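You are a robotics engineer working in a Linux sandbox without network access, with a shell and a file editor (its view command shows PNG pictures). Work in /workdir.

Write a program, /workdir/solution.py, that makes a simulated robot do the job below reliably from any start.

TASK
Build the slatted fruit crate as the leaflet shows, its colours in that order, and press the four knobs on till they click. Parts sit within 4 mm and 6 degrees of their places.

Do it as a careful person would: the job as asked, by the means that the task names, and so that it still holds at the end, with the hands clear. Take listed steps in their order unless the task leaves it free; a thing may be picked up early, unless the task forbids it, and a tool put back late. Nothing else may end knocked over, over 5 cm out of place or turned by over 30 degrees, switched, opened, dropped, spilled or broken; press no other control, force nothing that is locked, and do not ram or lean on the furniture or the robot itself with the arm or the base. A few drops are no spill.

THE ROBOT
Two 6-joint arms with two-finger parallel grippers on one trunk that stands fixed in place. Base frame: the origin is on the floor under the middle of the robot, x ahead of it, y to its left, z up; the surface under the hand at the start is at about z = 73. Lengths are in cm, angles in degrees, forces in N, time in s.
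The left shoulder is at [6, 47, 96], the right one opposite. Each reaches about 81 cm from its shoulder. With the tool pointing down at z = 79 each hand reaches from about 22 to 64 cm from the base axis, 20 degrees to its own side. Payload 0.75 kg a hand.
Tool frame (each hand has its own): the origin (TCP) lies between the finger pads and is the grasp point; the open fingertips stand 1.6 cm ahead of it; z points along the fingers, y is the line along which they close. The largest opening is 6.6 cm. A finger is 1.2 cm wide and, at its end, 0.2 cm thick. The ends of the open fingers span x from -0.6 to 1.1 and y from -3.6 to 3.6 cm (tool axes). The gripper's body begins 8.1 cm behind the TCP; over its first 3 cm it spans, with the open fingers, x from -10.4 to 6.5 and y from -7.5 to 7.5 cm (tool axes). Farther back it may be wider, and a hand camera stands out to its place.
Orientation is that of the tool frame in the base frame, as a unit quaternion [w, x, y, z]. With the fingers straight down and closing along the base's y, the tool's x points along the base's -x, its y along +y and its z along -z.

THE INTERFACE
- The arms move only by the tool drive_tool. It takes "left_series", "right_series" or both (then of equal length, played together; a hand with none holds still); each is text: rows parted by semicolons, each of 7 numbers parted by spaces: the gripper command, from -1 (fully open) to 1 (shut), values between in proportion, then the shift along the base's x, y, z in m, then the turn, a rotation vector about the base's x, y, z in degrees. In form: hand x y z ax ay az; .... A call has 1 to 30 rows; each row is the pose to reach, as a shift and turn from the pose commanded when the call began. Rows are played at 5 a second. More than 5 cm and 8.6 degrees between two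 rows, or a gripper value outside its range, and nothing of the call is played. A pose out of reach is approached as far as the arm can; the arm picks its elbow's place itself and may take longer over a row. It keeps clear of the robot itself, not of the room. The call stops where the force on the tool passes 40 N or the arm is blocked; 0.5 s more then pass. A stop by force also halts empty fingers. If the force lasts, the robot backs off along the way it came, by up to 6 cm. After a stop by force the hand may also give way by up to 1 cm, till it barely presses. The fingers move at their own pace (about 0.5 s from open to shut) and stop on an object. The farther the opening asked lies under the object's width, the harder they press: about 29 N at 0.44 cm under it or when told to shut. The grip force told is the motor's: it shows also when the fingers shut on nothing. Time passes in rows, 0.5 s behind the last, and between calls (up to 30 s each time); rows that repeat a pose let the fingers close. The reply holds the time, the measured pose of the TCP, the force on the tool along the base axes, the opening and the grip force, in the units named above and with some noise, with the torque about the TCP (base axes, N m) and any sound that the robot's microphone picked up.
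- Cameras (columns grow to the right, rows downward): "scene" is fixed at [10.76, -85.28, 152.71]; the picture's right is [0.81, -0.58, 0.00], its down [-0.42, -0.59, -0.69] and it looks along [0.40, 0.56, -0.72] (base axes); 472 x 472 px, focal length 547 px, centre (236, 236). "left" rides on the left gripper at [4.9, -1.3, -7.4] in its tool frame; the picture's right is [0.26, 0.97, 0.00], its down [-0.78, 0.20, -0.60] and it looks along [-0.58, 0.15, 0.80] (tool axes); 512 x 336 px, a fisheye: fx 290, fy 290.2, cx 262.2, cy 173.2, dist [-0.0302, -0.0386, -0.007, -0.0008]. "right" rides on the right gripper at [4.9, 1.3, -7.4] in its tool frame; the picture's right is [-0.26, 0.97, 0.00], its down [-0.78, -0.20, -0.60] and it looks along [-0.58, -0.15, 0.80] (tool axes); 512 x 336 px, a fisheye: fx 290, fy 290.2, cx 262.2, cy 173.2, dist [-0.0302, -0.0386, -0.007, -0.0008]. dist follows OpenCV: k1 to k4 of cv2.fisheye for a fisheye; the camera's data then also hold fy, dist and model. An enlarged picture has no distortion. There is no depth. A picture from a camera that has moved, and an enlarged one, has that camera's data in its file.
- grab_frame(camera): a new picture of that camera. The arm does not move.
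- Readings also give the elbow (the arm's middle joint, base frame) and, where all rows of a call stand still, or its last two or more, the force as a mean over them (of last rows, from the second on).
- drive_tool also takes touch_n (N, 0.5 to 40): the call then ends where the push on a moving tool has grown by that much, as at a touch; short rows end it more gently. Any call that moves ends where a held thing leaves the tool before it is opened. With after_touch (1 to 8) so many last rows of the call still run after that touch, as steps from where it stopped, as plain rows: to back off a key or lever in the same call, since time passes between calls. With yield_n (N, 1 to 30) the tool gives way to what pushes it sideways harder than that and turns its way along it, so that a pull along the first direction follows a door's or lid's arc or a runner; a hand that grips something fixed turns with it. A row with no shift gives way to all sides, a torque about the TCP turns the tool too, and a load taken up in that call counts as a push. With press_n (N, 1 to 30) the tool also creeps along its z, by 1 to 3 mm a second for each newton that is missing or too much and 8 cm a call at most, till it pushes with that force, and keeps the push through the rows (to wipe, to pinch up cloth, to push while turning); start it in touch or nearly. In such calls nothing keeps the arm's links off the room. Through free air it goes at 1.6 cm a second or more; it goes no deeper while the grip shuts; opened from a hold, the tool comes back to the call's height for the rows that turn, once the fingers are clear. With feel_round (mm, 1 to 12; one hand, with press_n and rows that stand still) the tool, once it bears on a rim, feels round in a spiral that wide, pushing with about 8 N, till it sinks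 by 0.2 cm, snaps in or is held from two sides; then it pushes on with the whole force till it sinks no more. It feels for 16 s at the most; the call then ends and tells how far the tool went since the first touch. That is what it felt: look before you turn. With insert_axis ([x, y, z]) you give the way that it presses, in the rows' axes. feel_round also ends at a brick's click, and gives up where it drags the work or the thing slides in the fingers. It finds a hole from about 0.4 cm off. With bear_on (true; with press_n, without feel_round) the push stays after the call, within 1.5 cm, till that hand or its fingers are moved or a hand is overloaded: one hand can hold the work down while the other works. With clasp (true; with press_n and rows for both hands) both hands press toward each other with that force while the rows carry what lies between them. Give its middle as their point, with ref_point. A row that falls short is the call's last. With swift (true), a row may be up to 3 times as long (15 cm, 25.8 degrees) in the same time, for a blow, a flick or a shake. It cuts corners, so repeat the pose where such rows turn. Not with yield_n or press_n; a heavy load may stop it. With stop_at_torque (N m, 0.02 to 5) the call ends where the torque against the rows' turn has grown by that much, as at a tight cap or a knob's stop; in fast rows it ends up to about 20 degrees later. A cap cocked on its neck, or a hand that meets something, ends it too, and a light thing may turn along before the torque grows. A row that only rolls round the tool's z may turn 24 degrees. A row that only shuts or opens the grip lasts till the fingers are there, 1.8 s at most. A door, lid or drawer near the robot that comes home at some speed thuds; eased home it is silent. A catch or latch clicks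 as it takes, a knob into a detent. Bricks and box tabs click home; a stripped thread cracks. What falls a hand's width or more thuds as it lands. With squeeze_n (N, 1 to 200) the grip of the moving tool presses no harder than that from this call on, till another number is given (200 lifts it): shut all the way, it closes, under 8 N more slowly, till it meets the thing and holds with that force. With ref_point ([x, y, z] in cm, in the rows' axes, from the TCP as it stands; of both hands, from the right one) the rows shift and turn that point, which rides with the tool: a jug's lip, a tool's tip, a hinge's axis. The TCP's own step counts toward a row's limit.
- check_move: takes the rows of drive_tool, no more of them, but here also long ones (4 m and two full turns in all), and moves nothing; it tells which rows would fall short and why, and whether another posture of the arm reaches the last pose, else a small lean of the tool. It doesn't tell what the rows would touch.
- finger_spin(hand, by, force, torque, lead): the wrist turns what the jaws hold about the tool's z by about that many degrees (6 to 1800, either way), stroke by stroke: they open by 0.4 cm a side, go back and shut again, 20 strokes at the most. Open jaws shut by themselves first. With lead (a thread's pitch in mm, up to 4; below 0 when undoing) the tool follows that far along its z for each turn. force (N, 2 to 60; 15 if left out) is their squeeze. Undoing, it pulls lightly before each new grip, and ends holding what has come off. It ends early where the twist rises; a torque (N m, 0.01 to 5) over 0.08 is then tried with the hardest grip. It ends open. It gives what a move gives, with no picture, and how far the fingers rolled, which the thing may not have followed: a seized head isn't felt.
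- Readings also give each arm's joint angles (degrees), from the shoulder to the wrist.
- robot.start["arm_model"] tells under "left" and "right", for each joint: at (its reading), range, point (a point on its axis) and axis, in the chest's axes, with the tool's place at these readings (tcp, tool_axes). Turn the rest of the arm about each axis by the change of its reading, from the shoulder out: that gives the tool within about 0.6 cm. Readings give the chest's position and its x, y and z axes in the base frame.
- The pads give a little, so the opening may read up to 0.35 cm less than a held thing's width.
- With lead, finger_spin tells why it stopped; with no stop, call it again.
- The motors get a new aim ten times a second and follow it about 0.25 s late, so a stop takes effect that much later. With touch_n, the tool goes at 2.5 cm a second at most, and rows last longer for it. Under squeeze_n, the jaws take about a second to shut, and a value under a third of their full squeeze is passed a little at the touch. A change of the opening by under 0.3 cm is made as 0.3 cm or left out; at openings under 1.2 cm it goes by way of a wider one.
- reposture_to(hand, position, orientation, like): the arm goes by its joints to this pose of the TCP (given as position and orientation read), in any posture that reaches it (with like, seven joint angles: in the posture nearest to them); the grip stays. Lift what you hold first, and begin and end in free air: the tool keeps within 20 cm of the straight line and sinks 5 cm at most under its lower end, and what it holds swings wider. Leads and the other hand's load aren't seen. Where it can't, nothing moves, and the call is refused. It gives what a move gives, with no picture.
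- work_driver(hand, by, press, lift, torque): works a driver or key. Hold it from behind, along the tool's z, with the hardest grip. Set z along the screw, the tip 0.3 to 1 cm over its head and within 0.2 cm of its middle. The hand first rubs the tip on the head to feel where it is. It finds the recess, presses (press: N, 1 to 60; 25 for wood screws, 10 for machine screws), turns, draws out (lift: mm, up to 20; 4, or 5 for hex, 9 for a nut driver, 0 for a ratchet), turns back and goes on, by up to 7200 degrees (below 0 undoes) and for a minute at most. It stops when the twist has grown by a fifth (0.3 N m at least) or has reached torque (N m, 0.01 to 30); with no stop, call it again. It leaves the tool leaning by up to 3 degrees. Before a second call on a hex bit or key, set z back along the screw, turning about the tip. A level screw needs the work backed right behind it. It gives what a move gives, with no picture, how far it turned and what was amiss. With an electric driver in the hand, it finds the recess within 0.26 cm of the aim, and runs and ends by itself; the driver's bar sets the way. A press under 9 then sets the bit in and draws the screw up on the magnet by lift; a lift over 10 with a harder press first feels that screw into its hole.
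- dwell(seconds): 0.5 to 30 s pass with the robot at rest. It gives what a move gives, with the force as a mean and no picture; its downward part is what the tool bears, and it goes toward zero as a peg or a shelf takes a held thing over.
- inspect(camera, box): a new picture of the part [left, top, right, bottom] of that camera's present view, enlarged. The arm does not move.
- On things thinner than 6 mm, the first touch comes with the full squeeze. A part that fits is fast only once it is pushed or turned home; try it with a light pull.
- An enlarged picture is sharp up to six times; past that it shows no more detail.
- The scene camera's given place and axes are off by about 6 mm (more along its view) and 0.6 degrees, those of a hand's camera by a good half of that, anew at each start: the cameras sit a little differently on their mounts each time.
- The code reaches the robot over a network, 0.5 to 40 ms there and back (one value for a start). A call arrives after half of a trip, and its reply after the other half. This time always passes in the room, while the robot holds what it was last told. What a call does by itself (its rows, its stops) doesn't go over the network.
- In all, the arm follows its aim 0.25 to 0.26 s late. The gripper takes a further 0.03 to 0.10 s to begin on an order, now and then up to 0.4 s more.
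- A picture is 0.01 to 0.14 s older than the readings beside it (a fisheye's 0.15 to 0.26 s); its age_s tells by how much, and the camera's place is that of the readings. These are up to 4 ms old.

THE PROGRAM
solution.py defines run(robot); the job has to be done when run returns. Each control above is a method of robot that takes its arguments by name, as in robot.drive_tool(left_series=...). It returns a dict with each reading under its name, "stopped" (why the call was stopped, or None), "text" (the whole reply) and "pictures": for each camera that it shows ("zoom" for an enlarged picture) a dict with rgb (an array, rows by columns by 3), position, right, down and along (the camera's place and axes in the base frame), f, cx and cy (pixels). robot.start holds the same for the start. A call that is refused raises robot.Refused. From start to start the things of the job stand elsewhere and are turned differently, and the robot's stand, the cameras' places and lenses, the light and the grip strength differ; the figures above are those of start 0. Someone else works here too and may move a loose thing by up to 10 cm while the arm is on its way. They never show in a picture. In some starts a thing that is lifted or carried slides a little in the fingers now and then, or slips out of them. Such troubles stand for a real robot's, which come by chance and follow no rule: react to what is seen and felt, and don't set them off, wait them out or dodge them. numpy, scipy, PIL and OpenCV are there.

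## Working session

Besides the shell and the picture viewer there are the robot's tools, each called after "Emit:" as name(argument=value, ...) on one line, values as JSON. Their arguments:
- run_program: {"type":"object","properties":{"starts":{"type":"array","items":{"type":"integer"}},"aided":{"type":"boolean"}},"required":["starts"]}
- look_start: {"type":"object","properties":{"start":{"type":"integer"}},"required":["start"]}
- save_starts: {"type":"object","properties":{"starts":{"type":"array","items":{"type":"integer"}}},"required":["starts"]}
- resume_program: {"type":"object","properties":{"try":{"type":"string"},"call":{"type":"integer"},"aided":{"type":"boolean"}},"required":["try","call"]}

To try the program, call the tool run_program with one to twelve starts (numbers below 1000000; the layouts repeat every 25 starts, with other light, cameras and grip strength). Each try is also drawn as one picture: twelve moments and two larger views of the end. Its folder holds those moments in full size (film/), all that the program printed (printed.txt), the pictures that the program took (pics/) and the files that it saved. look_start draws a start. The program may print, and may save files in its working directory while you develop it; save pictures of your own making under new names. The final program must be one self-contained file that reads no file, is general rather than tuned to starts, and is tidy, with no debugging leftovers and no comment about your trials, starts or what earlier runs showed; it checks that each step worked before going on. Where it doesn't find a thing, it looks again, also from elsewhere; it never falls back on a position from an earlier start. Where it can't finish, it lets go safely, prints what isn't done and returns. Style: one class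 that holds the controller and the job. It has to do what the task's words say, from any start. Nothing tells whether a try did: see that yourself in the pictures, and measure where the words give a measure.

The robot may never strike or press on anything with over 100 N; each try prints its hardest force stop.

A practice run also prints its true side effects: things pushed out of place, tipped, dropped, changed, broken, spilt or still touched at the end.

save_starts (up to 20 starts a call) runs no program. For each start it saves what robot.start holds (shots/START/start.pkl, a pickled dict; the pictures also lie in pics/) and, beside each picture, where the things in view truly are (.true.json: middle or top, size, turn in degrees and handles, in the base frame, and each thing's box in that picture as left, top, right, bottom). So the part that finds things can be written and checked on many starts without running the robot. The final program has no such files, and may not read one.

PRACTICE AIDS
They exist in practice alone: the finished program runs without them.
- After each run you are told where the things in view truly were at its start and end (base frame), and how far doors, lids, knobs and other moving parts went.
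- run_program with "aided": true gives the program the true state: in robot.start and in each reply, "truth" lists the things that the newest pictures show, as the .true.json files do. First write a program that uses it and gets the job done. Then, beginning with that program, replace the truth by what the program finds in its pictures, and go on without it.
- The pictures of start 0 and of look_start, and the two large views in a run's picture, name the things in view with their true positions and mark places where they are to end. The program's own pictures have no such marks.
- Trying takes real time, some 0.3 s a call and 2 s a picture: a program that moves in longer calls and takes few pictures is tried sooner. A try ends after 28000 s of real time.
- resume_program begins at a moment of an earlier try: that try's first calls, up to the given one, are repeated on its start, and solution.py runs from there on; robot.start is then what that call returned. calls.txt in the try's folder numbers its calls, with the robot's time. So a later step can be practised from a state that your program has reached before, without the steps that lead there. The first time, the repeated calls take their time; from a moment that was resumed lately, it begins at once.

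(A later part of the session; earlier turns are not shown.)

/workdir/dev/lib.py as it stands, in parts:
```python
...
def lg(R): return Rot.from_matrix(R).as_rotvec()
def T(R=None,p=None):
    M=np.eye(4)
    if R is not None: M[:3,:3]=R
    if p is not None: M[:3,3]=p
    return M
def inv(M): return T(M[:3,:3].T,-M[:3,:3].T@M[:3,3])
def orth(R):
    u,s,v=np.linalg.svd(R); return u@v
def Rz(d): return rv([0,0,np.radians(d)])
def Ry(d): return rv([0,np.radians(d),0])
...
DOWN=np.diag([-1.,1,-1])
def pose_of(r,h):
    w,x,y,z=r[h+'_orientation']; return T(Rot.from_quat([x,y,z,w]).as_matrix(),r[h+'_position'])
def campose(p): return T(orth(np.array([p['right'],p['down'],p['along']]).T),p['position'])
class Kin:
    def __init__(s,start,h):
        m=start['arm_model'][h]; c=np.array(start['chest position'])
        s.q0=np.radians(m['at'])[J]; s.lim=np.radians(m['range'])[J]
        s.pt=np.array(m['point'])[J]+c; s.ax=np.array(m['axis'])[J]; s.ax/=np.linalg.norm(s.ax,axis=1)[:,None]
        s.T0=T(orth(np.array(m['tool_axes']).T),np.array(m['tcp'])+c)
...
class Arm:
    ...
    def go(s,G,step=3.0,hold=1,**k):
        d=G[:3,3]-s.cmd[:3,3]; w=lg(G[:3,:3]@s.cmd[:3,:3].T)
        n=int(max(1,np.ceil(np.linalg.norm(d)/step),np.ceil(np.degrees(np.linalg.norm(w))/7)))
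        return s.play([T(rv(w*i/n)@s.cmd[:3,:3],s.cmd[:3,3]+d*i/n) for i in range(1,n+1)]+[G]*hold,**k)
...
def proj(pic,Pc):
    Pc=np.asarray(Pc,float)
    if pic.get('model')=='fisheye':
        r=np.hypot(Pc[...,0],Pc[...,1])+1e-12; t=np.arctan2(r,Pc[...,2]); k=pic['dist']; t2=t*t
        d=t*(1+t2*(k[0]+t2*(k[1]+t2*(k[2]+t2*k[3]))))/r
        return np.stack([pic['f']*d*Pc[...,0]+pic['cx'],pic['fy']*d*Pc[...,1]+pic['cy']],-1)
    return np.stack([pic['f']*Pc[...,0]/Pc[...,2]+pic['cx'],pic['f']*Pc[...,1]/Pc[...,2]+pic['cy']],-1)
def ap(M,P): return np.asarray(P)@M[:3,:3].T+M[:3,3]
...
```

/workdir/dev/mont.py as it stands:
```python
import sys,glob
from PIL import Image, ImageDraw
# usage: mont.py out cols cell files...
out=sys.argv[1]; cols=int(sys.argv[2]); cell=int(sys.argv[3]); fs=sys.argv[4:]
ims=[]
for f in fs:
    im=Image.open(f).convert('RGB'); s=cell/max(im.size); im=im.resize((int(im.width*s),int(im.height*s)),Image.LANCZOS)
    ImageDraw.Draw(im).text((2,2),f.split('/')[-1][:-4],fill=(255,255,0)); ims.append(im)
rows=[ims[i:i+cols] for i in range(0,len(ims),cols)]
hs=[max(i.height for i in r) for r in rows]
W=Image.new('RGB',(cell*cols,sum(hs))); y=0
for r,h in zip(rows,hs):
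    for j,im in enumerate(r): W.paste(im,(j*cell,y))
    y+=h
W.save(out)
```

Emit:
run_program(starts=[0], aided=true)

```text
start 0: the program ran to its end; ended at 43 s after 34 calls; force stops 0; side effects: none; picture: runs/006_start0/film.png
truly, at the start (base frame, cm): crate floor middle [57.1, -20.6, 80.5], turned -96.0 degrees; short slat middle [37.8, -34.2, 74.6], turned -2.0 degrees; short slat middle [35.2, -28.5, 74.6], turned -15.0 degrees; long blue slat middle [62.3, 7.9, 74.6], turned -92.0 degrees; long blue slat middle [45.5, 8.5, 74.6], turned -92.0 degrees; short slat middle [37.4, -45.4, 74.6], turned -2.0 degrees; short slat middle [37.2, -51.0, 74.6], turned -2.0 degrees; long yellow slat middle [51.1, 8.3, 74.6], turned -92.0 degrees; long yellow slat middle [34.3, 8.9, 74.6], turned -92.0 degrees; short slat middle [55.8, -34.9, 74.6], turned -2.0 degrees; short slat middle [47.8, -39.6, 74.6], turned 2.0 degrees; long pink slat middle [56.7, 8.1, 74.6], turned -92.0 degrees; long pink slat middle [39.9, 8.7, 74.6], turned -92.0 degrees; handle slat middle [62.4, -52.2, 76.3], turned -138.0 degrees; handle slat middle [51.5, -56.4, 76.3], turned -81.0 degrees; crate knob middle [25.9, -12.0, 74.2], turned 142.0 degrees
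truly, at the end (base frame, cm): crate floor middle [56.0, -13.3, 80.5], turned -102.0 degrees; short slat middle [37.8, -34.2, 74.6], turned -2.0 degrees; short slat middle [35.2, -28.5, 74.6], turned -15.0 degrees; long blue slat middle [62.3, 7.9, 74.6], turned -92.0 degrees; long blue slat middle [45.5, 8.5, 74.6], turned -92.0 degrees; short slat middle [37.4, -45.5, 74.6], turned 0.0 degrees; short slat middle [37.2, -51.0, 74.6], turned -2.0 degrees; long yellow slat middle [51.1, 9.9, 74.6], turned -92.0 degrees; long yellow slat middle [34.3, 8.9, 74.6], turned -92.0 degrees; short slat middle [55.8, -34.9, 74.6], turned -2.0 degrees; short slat middle [47.8, -39.6, 74.6], turned 2.0 degrees; long pink slat middle [56.8, 8.8, 74.6], turned -92.0 degrees; long pink slat middle [39.9, 8.7, 74.6], turned -92.0 degrees; handle slat middle [62.4, -52.2, 76.3], turned -138.0 degrees; handle slat middle [51.5, -56.4, 76.3], turned -81.0 degrees; crate knob middle [25.9, -12.0, 74.2], turned 142.0 degrees
at post 4.8 [48.62, -29.75, 80.65] [-8.3, -2.9, 4.7] 6.6 0.1 None []
grip 6.1 [48.71, -29.81, 80.68] [-8.2, -2.7, 2.8] 0.69 29.8 None []
[([57.1, -20.7, 80.5], -95.0, 0)]
drag 8.8 [45.87, -23.98, 80.71] [-7.0, -6.4, 3.0] 0.69 28.7 None []
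[([55.8, -16.5, 80.5], -105.0, 0)]
turn 11.2 [46.76, -21.79, 80.59] [-10.2, -4.4, 2.2] 0.73 28.8 None []
[([56.0, -13.3, 80.5], -102.0, 0)]
at slat 21.7 [34.46, -45.43, 76.64] [3.4, -0.2, 4.4] 3.99 0.0 None []
grip 22.8 [34.44, -45.35, 76.59] [4.4, 0.1, 6.0] 2.11 29.0 None []
lift 24.1 [33.59, -45.38, 83.56] [-1.6, 0.3, -8.4] 2.08 29.2 None []
[([37.8, -34.2, 74.6], -2.0, 0), ([35.2, -28.5, 74.6], -15.0, 0), ([36.5, -45.3, 81.5], 1.0, 2), ([37.2, -51.0, 74.6], -2.0, 0), ([55.8, -34.9, 74.6], -2.0, 0), ([47.8, -39.6, 74.6], 2.0, 0)]
```

```bash
cd /workdir; cat runs/006*/printed.txt | cut -c1-250;  python3 dev/mont.py pics/a.png 4 480 $(ls runs/006*/pics/*.png | tail -n +4 | head -16)
```

```text
at post 4.8 [48.62, -29.75, 80.65] [-8.3, -2.9, 4.7] 6.6 0.1 None []
grip 6.1 [48.71, -29.81, 80.68] [-8.2, -2.7, 2.8] 0.69 29.8 None []
[([57.1, -20.7, 80.5], -95.0, 0)]
drag 8.8 [45.87, -23.98, 80.71] [-7.0, -6.4, 3.0] 0.69 28.7 None []
[([55.8, -16.5, 80.5], -105.0, 0)]
turn 11.2 [46.76, -21.79, 80.59] [-10.2, -4.4, 2.2] 0.73 28.8 None []
[([56.0, -13.3, 80.5], -102.0, 0)]
at slat 21.7 [34.46, -45.43, 76.64] [3.4, -0.2, 4.4] 3.99 0.0 None []
grip 22.8 [34.44, -45.35, 76.59] [4.4, 0.1, 6.0] 2.11 29.0 None []
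lift 24.1 [33.59, -45.38, 83.56] [-1.6, 0.3, -8.4] 2.08 29.2 None []
[([37.8, -34.2, 74.6], -2.0, 0), ([35.2, -28.5, 74.6], -15.0, 0), ([36.5, -45.3, 81.5], 1.0, 2), ([37.2, -51.0, 74.6], -2.0, 0), ([55.8, -34.9, 74.6], -2.0, 0), ([47.8, -39.6, 74.6], 2.0, 0)]
```

View /workdir/pics/a.png

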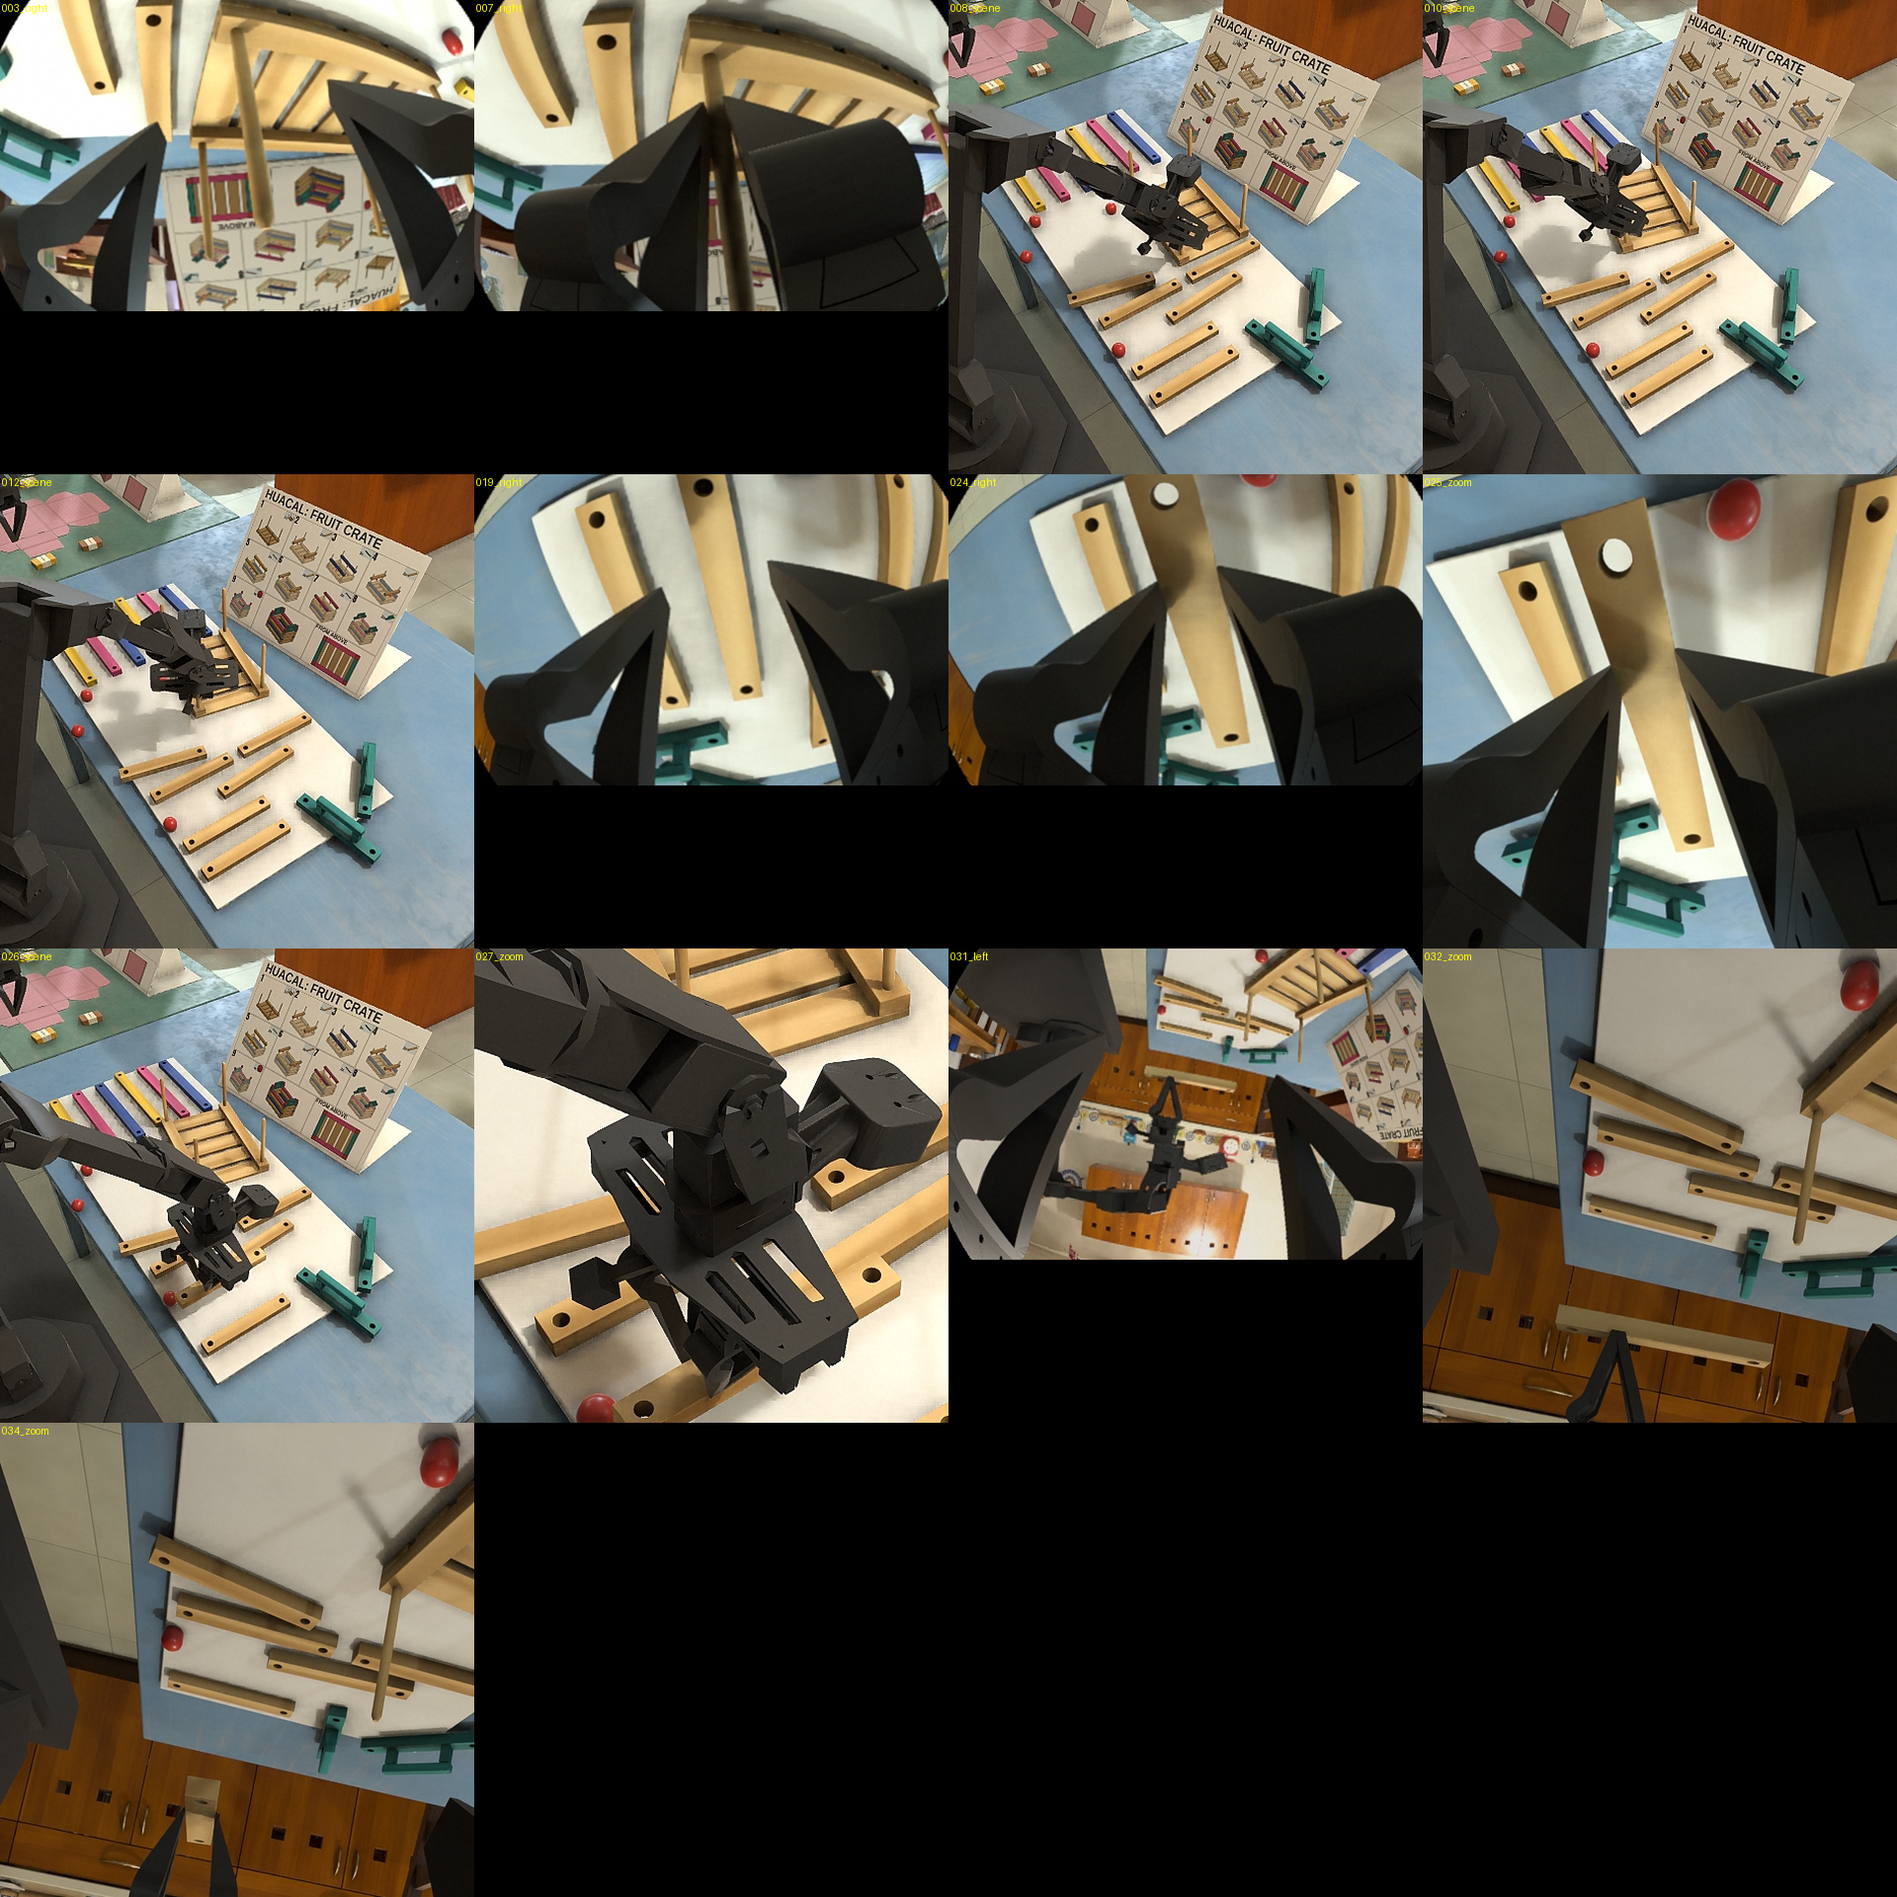

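```bash
cd /workdir; cat > solution.py <<'E'
import sys; sys.path.insert(0,'/workdir/dev')
from lib import *
def run(robot):
    a=Arm(robot,'right'); a.cmd[:3,:3]=DOWN
    def zoom(cam,P,rad):
        p=robot.grab_frame(camera=cam)['pictures'][cam]; C=campose(p); Pc=ap(inv(C),P); uv=proj(p,Pc); h=p['f']*rad/np.linalg.norm(Pc)
        b=[int(max(0,uv[0]-h)),int(max(0,uv[1]-h)),int(min(p['rgb'].shape[1],uv[0]+h)),int(min(p['rgb'].shape[0],uv[1]+h))]
        robot.inspect(camera=cam,box=b)
    CAM=inv(a.pose)@campose(robot.start['pictures']['right'])
    def look(P,az,el,d,rad):
        R=Rz(az)@Ry(-(90-el-20))@DOWN
        v=R@CAM[:3,:3]@np.array([0,-np.sin(.28),np.cos(.28)]); G=T(R,np.array(P)-v*d-R@CAM[:3,3]); print(G[:3,3])
        a.go(T(a.cmd[:3,:3],[*a.cmd[:2,3],95])); a.go(T(R,[*G[:2,3],95])); a.go(G,hold=3); zoom('right',np.array(P),rad)
    look([49.3,-29.6,86],0,20,17,2.2)
    zoom('right',np.array([49.3,-29.6,75.5]),5)
    look([51.5,-56.4,76.3],9,25,24,8.5)
    look([51.5,-56.4,76.3],9,88,24,8.5)
    look([25.9,-12,74.2],0,88,16,2.4)
    look([25.9,-12,74.2],100,40,16,2.4)
    look([42.5,-11,75],50,25,20,3.5)
    look([44,-51,75.3],0,88,14,2.2)
    b=Arm(robot,'left'); b.cmd[:3,:3]=DOWN
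    a.g=0.3; a.go(T(DOWN,[36,-22,98])); b.go(T(Rz(-90)@Ry(-65)@DOWN,[36,14,112])); zoom('left',np.array([36,-22,106]),14)
    a.go(T(Rz(-90)@DOWN,[36,-22,98])); zoom('left',np.array([36,-22,106]),14);  zoom('left',np.array([36,-22,99]),4)
    a.go(T(DOWN,[36,-22,98]));  zoom('left',np.array([36,-22,99]),4)
E
```

```text
(no output)
```

Emit:
run_program(starts=[0], aided=true)

```text
start 0: the program ran to its end; ended at 60 s after 49 calls; force stops 0; side effects: none; picture: runs/007_start0/film.png
truly, at the start (base frame, cm): crate floor middle [57.1, -20.6, 80.5], turned -96.0 degrees; short slat middle [37.8, -34.2, 74.6], turned -2.0 degrees; short slat middle [35.2, -28.5, 74.6], turned -15.0 degrees; long blue slat middle [62.3, 7.9, 74.6], turned -92.0 degrees; long blue slat middle [45.5, 8.5, 74.6], turned -92.0 degrees; short slat middle [37.4, -45.4, 74.6], turned -2.0 degrees; short slat middle [37.2, -51.0, 74.6], turned -2.0 degrees; long yellow slat middle [51.1, 8.3, 74.6], turned -92.0 degrees; long yellow slat middle [34.3, 8.9, 74.6], turned -92.0 degrees; short slat middle [55.8, -34.9, 74.6], turned -2.0 degrees; short slat middle [47.8, -39.6, 74.6], turned 2.0 degrees; long pink slat middle [56.7, 8.1, 74.6], turned -92.0 degrees; long pink slat middle [39.9, 8.7, 74.6], turned -92.0 degrees; handle slat middle [62.4, -52.2, 76.3], turned -138.0 degrees; handle slat middle [51.5, -56.4, 76.3], turned -81.0 degrees; crate knob middle [25.9, -12.0, 74.2], turned 142.0 degrees
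truly, at the end (base frame, cm): crate floor middle [57.1, -20.6, 80.5], turned -96.0 degrees; short slat middle [37.8, -34.2, 74.6], turned -2.0 degrees; short slat middle [35.2, -28.5, 74.6], turned -15.0 degrees; long blue slat middle [62.3, 7.9, 74.6], turned -92.0 degrees; long blue slat middle [45.5, 8.5, 74.6], turned -92.0 degrees; short slat middle [37.4, -45.4, 74.6], turned -2.0 degrees; short slat middle [37.2, -51.0, 74.6], turned -2.0 degrees; long yellow slat middle [51.1, 8.3, 74.6], turned -92.0 degrees; long yellow slat middle [34.3, 8.9, 74.6], turned -92.0 degrees; short slat middle [55.8, -34.9, 74.6], turned -2.0 degrees; short slat middle [47.8, -39.6, 74.6], turned 2.0 degrees; long pink slat middle [56.7, 8.1, 74.6], turned -92.0 degrees; long pink slat middle [39.9, 8.7, 74.6], turned -92.0 degrees; handle slat middle [62.4, -52.2, 76.3], turned -138.0 degrees; handle slat middle [51.5, -56.4, 76.3], turned -81.0 degrees; crate knob middle [25.9, -12.0, 74.2], turned 142.0 degrees
[ 42.1897159  -29.40897745  90.8050307 ]
[ 38.55117385 -57.61293139  84.65927406]
[ 52.90713136 -55.33917109  91.65953735]
[ 27.7252776  -11.89992344  81.597251  ]
[ 26.54394254 -16.22829759  80.50617265]
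[ 36.12126373 -17.88024299  81.671945  ]
[ 45.89265764 -51.08181542  80.70667942]
```

```bash
cd /workdir; cat runs/007*/printed.txt | cut -c1-250;  python3 dev/mont.py pics/a.png 4 440 $(ls runs/007*/pics/*zoom.png); grep -o '"f": [0-9.]*' runs/007*/pics/*zoom.json | cut -c22- | tr '\n' ' '
```

```text
[ 42.1897159  -29.40897745  90.8050307 ]
[ 38.55117385 -57.61293139  84.65927406]
[ 52.90713136 -55.33917109  91.65953735]
[ 27.7252776  -11.89992344  81.597251  ]
[ 26.54394254 -16.22829759  80.50617265]
[ 36.12126373 -17.88024299  81.671945  ]
[ 45.89265764 -51.08181542  80.70667942]
006_zoom.json:"f": 1739.2 008_zoom.json:"f": 987.6 014_zoom.json:"f": 588.3 020_zoom.json:"f": 594.9 026_zoom.json:"f": 1575.3 032_zoom.json:"f": 1510.7 038_zoom.json:"f": 1287.1 044_zoom.json:"f": 1504.3 049_zoom.json:"f": 670.6 053_zoom.json:"f": 670.6 055_zoom.json:"f": 1910.0 058_zoom.json:"f": 1910.0 
```

View /workdir/pics/a.png

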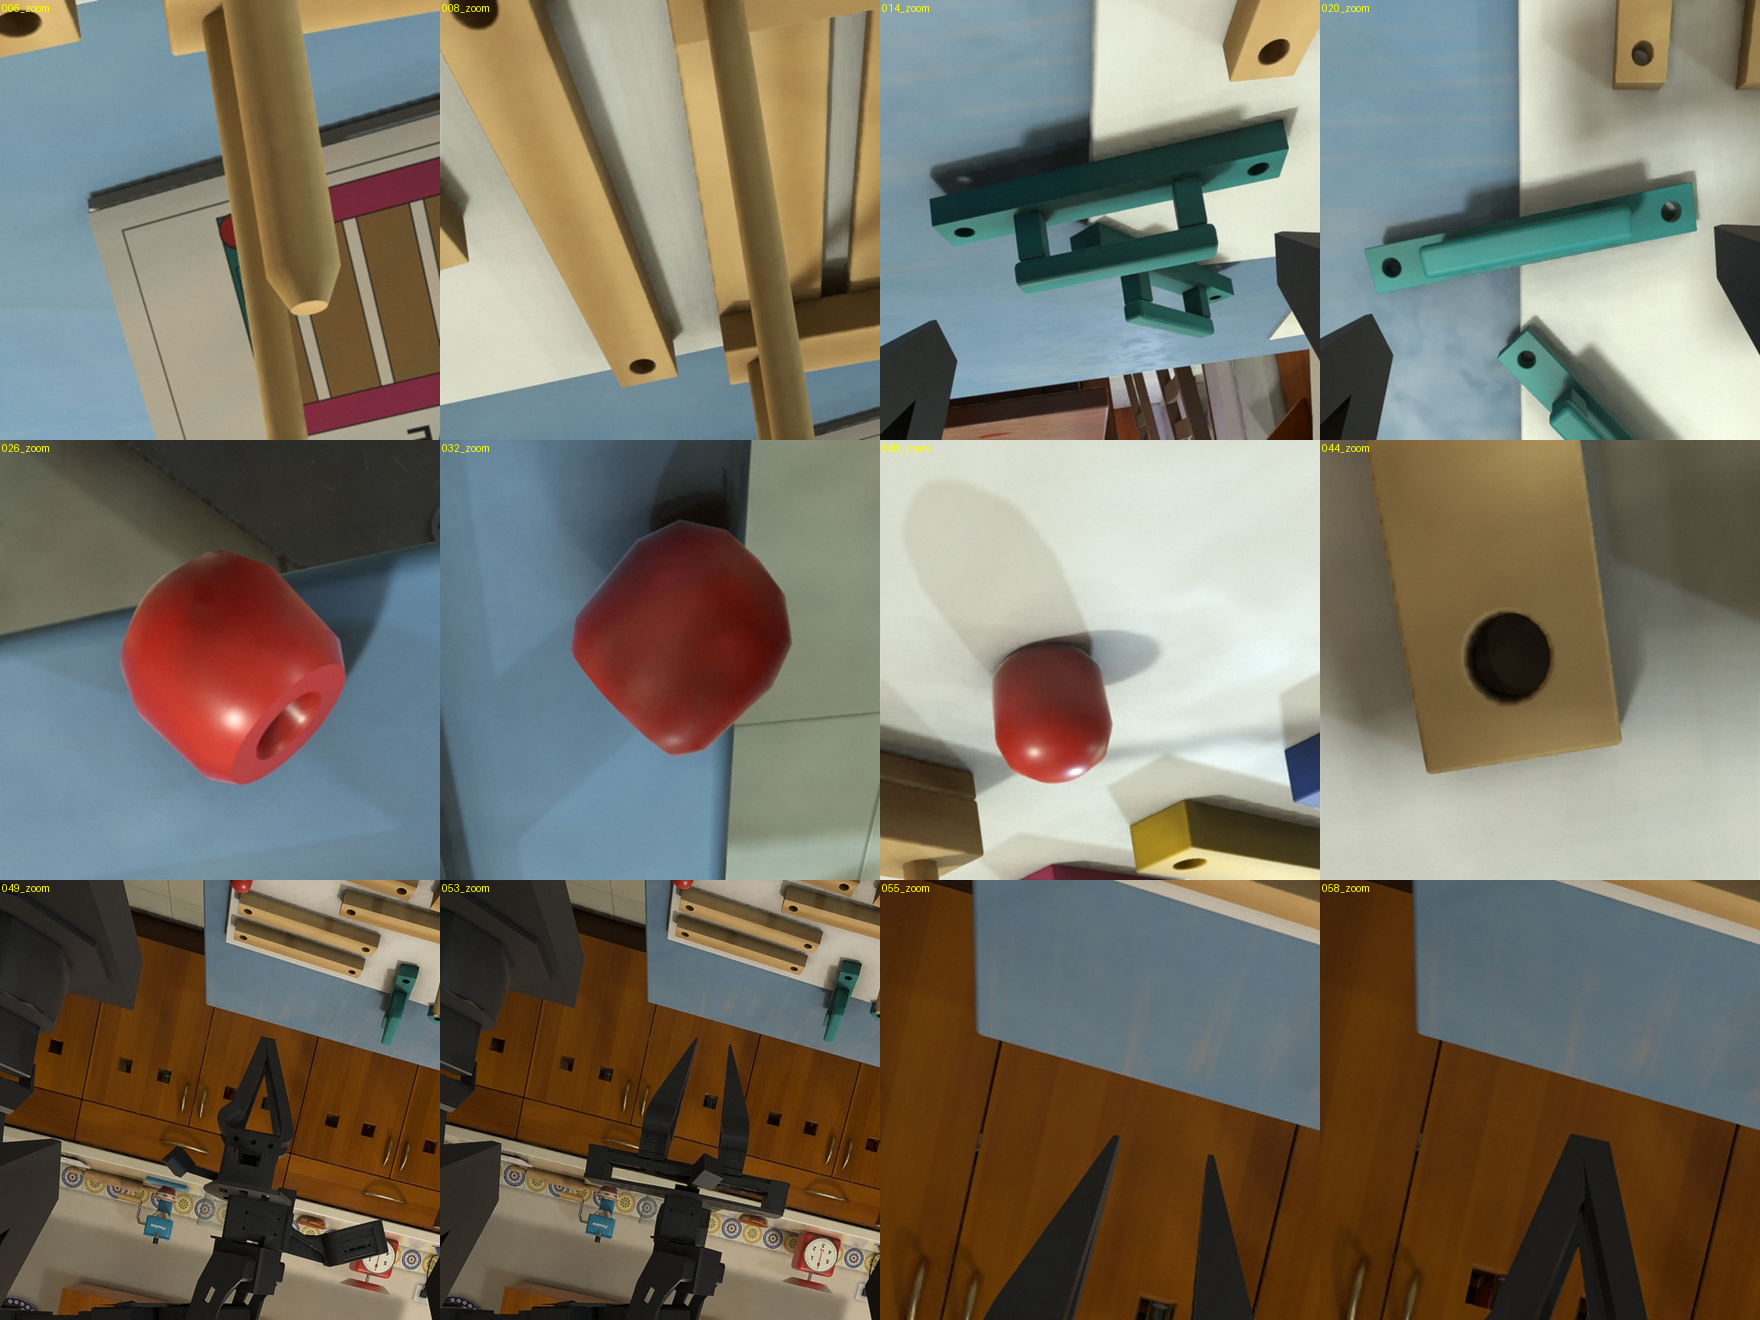

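```bash
cd /workdir
cat > dev/an4.py <<'E'
import sys; sys.path.insert(0,'/workdir/dev')
from lib import *
np.set_printoptions(precision=3,suppress=True,linewidth=200)
st,log=pickle.load(open('runs/005_start1/log2.pkl','rb'))
Ms=np.array([inv(pose_of(L['r'],'right'))@campose(L['pic']) for L in log]); R0=orth(Ms[:,:3,:3].mean(0))
print(np.degrees([lg(M[:3,:3]@R0.T) for M in Ms]).std(0), Ms[:,:3,3].std(0))
print(np.degrees([lg(M[:3,:3]@R0.T) for M in Ms[-8:]]), Ms[-8:,:3,3])
M0=T(R0,Ms[:,:3,3].mean(0))
print(np.array([(campose(L['pic'])@inv(M0))[:3,3]-pose_of(L['r'],'right')[:3,3] for L in log]).std(0))
for i in range(12):
    s=pickle.load(open(f'shots/{i}/start.pkl','rb'))
    for h in ('left','right'):
        M=inv(pose_of(s,h))@campose(s['pictures'][h]); print(M[:3,3],np.degrees(lg(M[:3,:3])).round(1),s['pictures'][h]['f'],s['pictures'][h]['cx'],end=' | ')
    print(s['pictures']['scene']['position'],s['pictures']['scene']['f'])
E
python3 dev/an4.py
```

```text
[0.051 0.055 0.049] [0.042 0.029 0.02 ]
[[ 0.066 -0.016  0.063]
 [-0.018 -0.048 -0.014]
 [ 0.089 -0.026 -0.037]
 [ 0.092  0.075 -0.089]
 [ 0.047  0.051 -0.033]
 [ 0.006 -0.034 -0.003]
 [-0.03  -0.026  0.004]
 [-0.04   0.009  0.075]] [[ 4.788  1.26  -7.393]
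 [ 4.81   1.244 -7.382]
 [ 4.797  1.24  -7.397]
 [ 4.785  1.245 -7.41 ]
 [ 4.781  1.267 -7.397]
 [ 4.795  1.247 -7.385]
 [ 4.78   1.233 -7.42 ]
 [ 4.782  1.248 -7.431]]
[0.028 0.035 0.017]
[ 4.814 -1.322 -7.358] [-31.2 -24.   72.5] 290.0 262.2 | [ 4.884  1.355 -7.379] [-25.6 -33.4 100.7] 290.0 262.2 | [ 10.76 -85.28 152.71] 547.3
[ 4.916 -1.222 -7.316] [-31.1 -24.   72.3] 290.0 262.2 | [ 4.829  1.211 -7.362] [-25.7 -33.4 100.7] 290.0 262.2 | [  10.08 -125.12  156.86] 648.4
[ 4.931 -1.302 -7.317] [-31.1 -23.9  72.3] 290.0 262.2 | [ 4.769  1.275 -7.369] [-25.6 -33.3 100.8] 290.0 262.2 | [  2.9  -89.9  139.58] 403.5
[ 4.901 -1.226 -7.323] [-31.3 -23.9  72.4] 290.0 262.2 | [ 4.864  1.211 -7.401] [-25.6 -33.4 100.8] 290.0 262.2 | [  9.59 -90.78 143.98] 552.6
[ 4.841 -1.261 -7.322] [-31.3 -24.   72.4] 290.0 262.2 | [ 4.892  1.256 -7.374] [-25.7 -33.4 100.8] 290.0 262.2 | [ 13.15 -85.22 137.91] 524.8
[ 4.816 -1.281 -7.352] [-31.2 -24.   72.4] 290.0 262.2 | [ 4.919  1.281 -7.367] [-25.7 -33.5 100.8] 290.0 262.2 | [ 45.68  51.09 157.94] 395.9
[ 4.906 -1.27  -7.317] [-31.1 -24.   72.4] 290.0 262.2 | [ 4.812  1.236 -7.374] [-25.6 -33.4 100.8] 290.0 262.2 | [-31.61  56.04 179.88] 648.4
[ 4.891 -1.386 -7.325] [-31.2 -23.8  72.4] 290.0 262.2 | [ 4.781  1.34  -7.363] [-25.8 -33.2 100.8] 290.0 262.2 | [ 23.88 -99.06 141.01] 452.4
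[ 4.816 -1.296 -7.335] [-31.2 -24.   72.4] 290.0 262.2 | [ 4.924  1.286 -7.374] [-25.8 -33.4 100.8] 290.0 262.2 | [ 19.44 -59.97 162.39] 459.3
[ 4.824 -1.212 -7.337] [-31.1 -24.   72.4] 290.0 262.2 | [ 4.902  1.281 -7.371] [-25.6 -33.4 100.8] 290.0 262.2 | [ 13.16 -77.59 161.39] 418.9
[ 4.786 -1.341 -7.333] [-31.1 -23.9  72.4] 290.0 262.2 | [ 4.882  1.356 -7.369] [-25.6 -33.3 100.7] 290.0 262.2 | [  -2.31 -113.59  172.57] 594.0
[ 4.869 -1.367 -7.325] [-31.2 -23.9  72.5] 290.0 262.2 | [ 4.861  1.396 -7.366] [-25.7 -33.4 100.8] 290.0 262.2 | [ 18.54 -94.82 156.73] 528.6
```

```bash
cd /workdir; mkdir -p src; cat > src/a_head.py <<'E'
"""Builds the slatted fruit crate: calibrates both arms on the slats' holes, maps the table, draws the
crate floor within the right arm's reach, threads the slats on its posts and presses the knobs on."""
import itertools
from types import SimpleNamespace as Record

import cv2
import numpy as np
from scipy.optimize import least_squares
from scipy.spatial.transform import Rotation

RAD = np.pi / 180
DOWN = np.diag([-1.0, 1.0, -1.0])


def turn(vector):
    vector = np.asarray(vector, float)
    return Rotation.from_rotvec(vector.reshape(-1, 3)).as_matrix().reshape(vector.shape + (3,))


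def turn_of(matrix):
    return Rotation.from_matrix(matrix.reshape(-1, 3, 3)).as_rotvec().reshape(matrix.shape[:-1])


def about(axis, angle):
    """Rotation about x, y or z (0, 1, 2) by one angle or an array of them."""
    c, s = np.cos(angle), np.sin(angle)
    i, j = (axis + 1) % 3, (axis + 2) % 3
    matrix = np.zeros(np.shape(angle) + (3, 3))
    matrix[..., axis, axis] = 1
    matrix[..., i, i], matrix[..., i, j], matrix[..., j, i], matrix[..., j, j] = c, -s, s, c
    return matrix


def frame(rotation=np.eye(3), place=(0, 0, 0)):
    pose = np.zeros(np.broadcast_shapes(np.shape(rotation)[:-2], np.shape(place)[:-1]) + (4, 4))
    pose[..., :3, :3], pose[..., :3, 3], pose[..., 3, 3] = rotation, place, 1
    return pose


def step_frame(step):
    return frame(turn(step[..., 3:]), step[..., :3])


def inverse(pose):
    back = np.swapaxes(pose[..., :3, :3], -1, -2)
    return frame(back, -(back @ pose[..., :3, 3:])[..., 0])


def carry(pose, points):
    """Points given in a pose's frame, in its parent's; many poses give one set each."""
    points = np.asarray(points, float)
    place = pose[..., :3, 3] if points.ndim == 1 or pose.ndim == 2 else pose[..., None, :3, 3]
    return points @ np.swapaxes(pose[..., :3, :3], -1, -2) + place


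def shifted(pose, shift):
    return frame(pose[..., :3, :3], pose[..., :3, 3] + shift)


def length(vector):
    return np.linalg.norm(vector, axis=-1)


def unit(vector):
    return vector / (length(vector)[..., None] + 1e-12)


def wrap(angle, period=2 * np.pi):
    return (angle + period / 2) % period - period / 2


def yaw_of(pose):
    return np.arctan2(pose[..., 1, 0], pose[..., 0, 0])

E
cat > src/t_motion.py <<'E'
class Motion:
    def __init__(self, robot):
        self.robot = robot
        self.now = robot.start
        self.arms = {hand: self.new_arm(hand) for hand in ("left", "right")}

    def new_arm(self, hand):
        model = self.now["arm_model"][hand]
        point, tcp = np.array(model["point"]), np.array(model["tcp"])
        upper = point[3] - point[1]
        arm = Record(
            hand=hand, shoulder=point[1] + self.now["chest position"],
            links=(length(upper), length(point[5] - point[3]), length(tcp - point[5])),
            crook=np.arctan2(length(upper[:2]), upper[2]) - model["at"][1] * RAD,
            limits=np.delete(model["range"], 2, 0) * RAD, errors=np.zeros(22), opening=6.6,
            lead=np.outer([-1, 1], [0.25, 0.7, 0.3, 0.2, 0.2, 0.3]) * RAD)
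        arm.aim = frame(DOWN, self.now[hand + "_position"])
        arm.mount = inverse(self.reading(arm)) @ self.camera_frame(self.now["pictures"][hand])
        return arm

    @staticmethod
    def camera_frame(picture):
        axes = np.array([picture["right"], picture["down"], picture["along"]]).T
        return frame(turn(turn_of(axes)), picture["position"])

    def reading(self, arm):
        w, x, y, z = self.now[arm.hand + "_orientation"]
        return frame(Rotation.from_quat([x, y, z, w]).as_matrix(), self.now[arm.hand + "_position"])

    @staticmethod
    def forward(arm, q):
        upper, fore, hand = arm.links
        base = about(2, q[..., 0])
        forearm = base @ about(1, q[..., 1] + q[..., 2])
        tool = forearm @ about(2, q[..., 3]) @ about(1, q[..., 4]) @ about(2, q[..., 5])
        elbow = arm.shoulder + upper * (base @ about(1, q[..., 1] + arm.crook))[..., 2]
        return frame(tool, elbow + fore * forearm[..., 2] + hand * tool[..., 2])

    @staticmethod
    def joints(arm, pose):
        upper, fore, hand = arm.links
        wrist = pose[..., :3, 3] - hand * pose[..., :3, 2] - arm.shoulder
        bend = np.arccos(np.clip((length(wrist) ** 2 - upper ** 2 - fore ** 2) / (2 * upper * fore), -1, 1))
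        swing = np.arctan2(wrist[..., 1], wrist[..., 0])
        lean = np.arctan2(length(wrist[..., :2]), wrist[..., 2])
        lean = lean - np.arctan2(fore * np.sin(bend), upper + fore * np.cos(bend))
        rest = np.swapaxes(about(2, swing) @ about(1, lean + bend), -1, -2) @ pose[..., :3, :3]
        return np.stack([swing, lean - arm.crook, bend + arm.crook, np.arctan2(rest[..., 1, 2], rest[..., 0, 2]),
                         np.arccos(np.clip(rest[..., 2, 2], -1, 1)),
                         np.arctan2(rest[..., 2, 1], -rest[..., 2, 0])], -1)

    def play(self, arm, poses, **options):
        for first in range(0, len(poses), 30):
            batch = np.array(poses[first:first + 30])
            rows = np.column_stack([np.full(len(batch), 1 - arm.opening / 3.3), (batch[:, :3, 3] - arm.aim[:3, 3]) / 100,
                                    turn_of(batch[:, :3, :3] @ arm.aim[:3, :3].T) / RAD])
            series = ";".join(" ".join(f"{value:.5f}" for value in row) for row in rows)
            self.now = self.robot.drive_tool(**{arm.hand + "_series": series}, **options)
            arm.aim = batch[-1]
            if self.now["stopped"]:
                arm.aim = self.reading(arm)
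                return False
        return True
E
cat > solution.py <<'E'
import sys,pickle
exec(open('/workdir/src/a_head.py').read()); exec(open('/workdir/src/t_motion.py').read())
np.set_printoptions(precision=2,suppress=True,linewidth=200)
def run(robot):
    m=Motion(robot); a=m.arms['right']; print(a.links,a.crook/RAD,m.arms['left'].crook/RAD,m.joints(a,m.reading(a))/RAD,m.now['right_joint angles'])
    log=[]
    def q(): return m.joints(a,m.reading(a))
    def to(qc,n=None,hold=0,**k):
        q0=m.joints(a,a.aim); qb=q()
        P=m.forward(a,qc); n=n or int(np.ceil(max(length(P[:3,3]-a.aim[:3,3])/3.5,np.abs(qc-q0).max()/(5*RAD),1e-3)))
        m.play(a,[m.forward(a,q0+(qc-q0)*i/n) for i in range(1,n+1)]+[P]*hold,**k)
        log.append((q0,qb,qc,q(),n,hold)); return qb
    def err(G):
        P=m.reading(a); H=np.array([[4,0,1.75],[-15.6,0,1.75]]); return (carry(P,H)-carry(G,H))*10
    def servo(G,hold=0,n=None):
        qt=m.joints(a,G); e=qt-q(); qc=m.joints(a,a.aim)
        big=np.abs(e)>np.array([.02,.06,.03,.06,.06,.08])*RAD
        lead=np.where(e>0,a.lead[1],a.lead[0])
        new=np.where(big,qt+lead,qt+a.lead.mean(0))
        qb=to(new,hold=hold,n=n); moved=q()-qb; off=new-q()
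        for j in range(6):
            if big[j]:
                s=int(e[j]>0)
                if abs(moved[j])>0.04*RAD or (off[j]-a.lead[s,j])*np.sign(e[j])>0: a.lead[s,j]+=0.7*(off[j]-a.lead[s,j])
        E=err(G); print('  e',E[0],E[1],'q',(q()-qt)/RAD,'off',off/RAD)
    for xy,yaw in (([36,-24],0),([46,-22],90),([42,-4],-90),([38,-18],90)):
        G=frame(about(2,yaw*RAD)@DOWN,[*xy,89.3]); print(xy,m.joints(a,G)/RAD)
        to(m.joints(a,shifted(G,[-8,-10,5])))
        servo(shifted(G,[0,0,2.5]),hold=1)
        for dz in (1.0,0.3,0,0,0): servo(shifted(G,[0,0,dz]))
        print(' descend')
        for dz in (-0.7,-1.5,-3,-5.5,-8): servo(shifted(G,[0,0,dz]),n=2)
        to(m.joints(a,shifted(G,[0,0,5])))
    print(a.lead/RAD)
    pickle.dump(log,open('log.pkl','wb'))
E
sed -i 's/\[\*xy,89.3\]/[*xy,93.3]/' solution.py
```

```text
(no output)
```

Emit:
run_program(starts=[5])

```text
start 5: the program ran to its end; ended at 75 s after 54 calls; force stops 0; side effects: none; picture: runs/008_start5/film.png
truly, at the start (base frame, cm): crate floor middle [62.8, -11.9, 80.5], turned 87.0 degrees; short slat middle [47.1, -19.2, 74.6], turned -107.0 degrees; short slat middle [42.5, -32.6, 74.6], turned 0.0 degrees; long blue slat middle [65.5, 16.0, 74.6], turned -90.0 degrees; long blue slat middle [48.7, 16.0, 74.6], turned -90.0 degrees; short slat middle [42.5, -38.2, 74.6], turned 0.0 degrees; short slat middle [42.5, -43.8, 74.6], turned 0.0 degrees; long yellow slat middle [54.3, 16.0, 74.6], turned -90.0 degrees; long yellow slat middle [37.5, 16.0, 74.6], turned -90.0 degrees; short slat middle [60.5, -27.0, 74.6], turned 0.0 degrees; short slat middle [63.3, -34.4, 74.6], turned -159.0 degrees; long pink slat middle [59.9, 16.0, 74.6],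 turned -90.0 degrees; long pink slat middle [43.1, 16.0, 74.6], turned -90.0 degrees; handle slat middle [41.0, -55.5, 74.0], turned -10.0 degrees; handle slat middle [61.1, -51.1, 76.0], turned 20.0 degrees; crate knob middle [31.8, 22.2, 74.1], turned -90.0 degrees
truly, at the end (base frame, cm): crate floor middle [62.8, -11.9, 80.5], turned 87.0 degrees; short slat middle [47.1, -19.2, 74.6], turned -107.0 degrees; short slat middle [42.5, -32.6, 74.6], turned 0.0 degrees; long blue slat middle [65.5, 16.0, 74.6], turned -90.0 degrees; long blue slat middle [48.7, 16.0, 74.6], turned -90.0 degrees; short slat middle [42.5, -38.2, 74.6], turned 0.0 degrees; short slat middle [42.5, -43.8, 74.6], turned 0.0 degrees; long yellow slat middle [54.3, 16.0, 74.6], turned -90.0 degrees; long yellow slat middle [37.5, 16.0, 74.6], turned -90.0 degrees; short slat middle [60.5, -27.0, 74.6], turned 0.0 degrees; short slat middle [63.3, -34.4, 74.6], turned -159.0 degrees; long pink slat middle [59.9, 16.0, 74.6], turned -90.0 degrees; long pink slat middle [43.1, 16.0, 74.6], turned -90.0 degrees; handle slat middle [41.0, -55.5, 74.0], turned -10.0 degrees; handle slat middle [61.1, -51.1, 76.0], turned 20.0 degrees; crate knob middle [31.8, 22.2, 74.1], turned -90.0 degrees
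6] [ 0.27 -0.02 -0.58] q [ 0.07 -0.09  0.32 -0.24 -0.33  0.06] off [-0.37 -1.5   1.45  0.8  -1.75 -0.15]
  e [-0.19 -0.1  -3.3 ] [-0.74 -0.1  -3.3 ] q [ 0.02 -0.15  0.91  0.   -0.76  0.18] off [-0.36 -0.26  0.5   0.73 -1.1   0.03]
  e [ 0.32 -2.02 -2.08] [ 0.32 -2.02 -0.7 ] q [-0.03 -0.17  0.66 -0.32 -0.23 -0.05] off [-0.03 -0.14  0.11  0.38 -1.09 -0.08]
 descend
  e [-2.17  0.68 -3.46] [-2.17  0.68 -3.18] q [ 0.16 -0.04  0.72  0.14 -0.46  0.16] off [ 0.07 -0.16  0.83  0.6  -1.38  0.06]
  e [ 2.85 -3.1  -0.35] [ 2.84 -3.09  1.87] q [-0.12  0.06 -0.12 -0.79  0.25 -0.12] off [-0.24 -1.52  1.17  0.18 -1.77  0.02]
  e [-1.44 -0.1  -3.7 ] [-1.99 -0.1  -3.7 ] q [ 0.16 -0.4   1.45 -0.13 -1.16  0.33] off [-0.04  0.23 -0.32  0.76 -0.53  0.22]
  e [-0.94  0.65  4.61] [-1.22  0.65  4.06] q [ 0.08 -0.35 -0.2   0.1   0.43  0.15] off [-0.36  0.47  0.31  0.62 -1.31 -0.16]
  e [ 1.64 -1.12  1.24] [ 1.08 -1.12  1.52] q [-0.15 -0.03 -0.2  -0.12  0.24  0.03] off [-0.18  0.39  0.45  0.06 -1.42 -0.15]
[38, -18] [ 42.18  17.61  90.93   0.    71.46 -47.82]
  e [-0.8  -2.65 -0.41] [-0.52 -2.65  0.14] q [-0.53 -0.07  0.17  0.68  0.4  -0.61] off [ 0.53  0.45  0.14 -0.65 -1.75  0.93]
  e [0.96 1.22 4.42] [1.52 1.22 5.8 ] q [-0.15 -0.1  -0.78  0.37  0.67 -0.09] off [ 0.53  0.53  1.17 -0.82 -2.3   0.84]
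  e [0.24 0.25 0.79] [0.79 0.25 1.34] q [-0.01 -0.13  0.02  0.01 -0.12  0.15] off [ 0.5   0.63  0.92 -0.72 -1.98  0.67]
  e [ 0.03  0.5  -0.33] [-1.08  0.49  0.78] q [-0.05 -0.11  0.19  0.25 -0.29 -0.46] off [ 0.19  0.7   0.74 -0.29 -1.72  0.32]
  e [-1.29 -1.77 -1.7 ] [-2.41 -1.78 -3.64] q [-0.07  0.34 -0.09  0.07  0.67 -0.42] off [ 0.56  0.33  0.28 -0.78 -1.83  1.13]
  e [0.38 0.6  9.75] [ 1.47  0.58 11.98] q [ 0.09 -1.23 -0.18 -0.19  0.26  0.48] off [ 0.45 -1.54  0.98 -0.58 -2.07  0.53]
 descend
  e [-1.55  0.56  0.84] [0.68 0.52 3.6 ] q [-0.37 -0.21  0.05  1.1   0.11 -0.09] off [ 0.14  0.64  0.87 -0.45 -2.1   0.27]
  e [0.17 0.12 0.14] [0.45 0.12 0.42] q [-0.01 -0.05  0.03  0.01 -0.1   0.07] off [ 0.49  0.62  0.86 -0.64 -1.97  0.6 ]
  e [-0.43 -0.38 -0.26] [-0.15 -0.38  0.02] q [-0.01 -0.15  0.28  0.01 -0.24  0.07] off [ 0.26  0.76  0.59 -0.38 -1.76  0.36]
  e [-0.43 -0.48 -0.06] [-0.15 -0.48  0.22] q [-0.02 -0.17  0.28  0.01 -0.22  0.06] off [ 0.27  0.89  0.39 -0.38 -1.61  0.37]
  e [-1.08 -0.42  0.26] [-0.8  -0.43 -0.02] q [ 0.05 -0.12  0.15 -0.01  0.08  0.14] off [ 0.21  0.95  0.32 -0.37 -1.75  0.3 ]
[[ 0.03 -1.91  0.26 -0.64 -1.73  0.24]
 [ 0.48  0.92  0.37 -0.12 -1.63  0.62]]
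```

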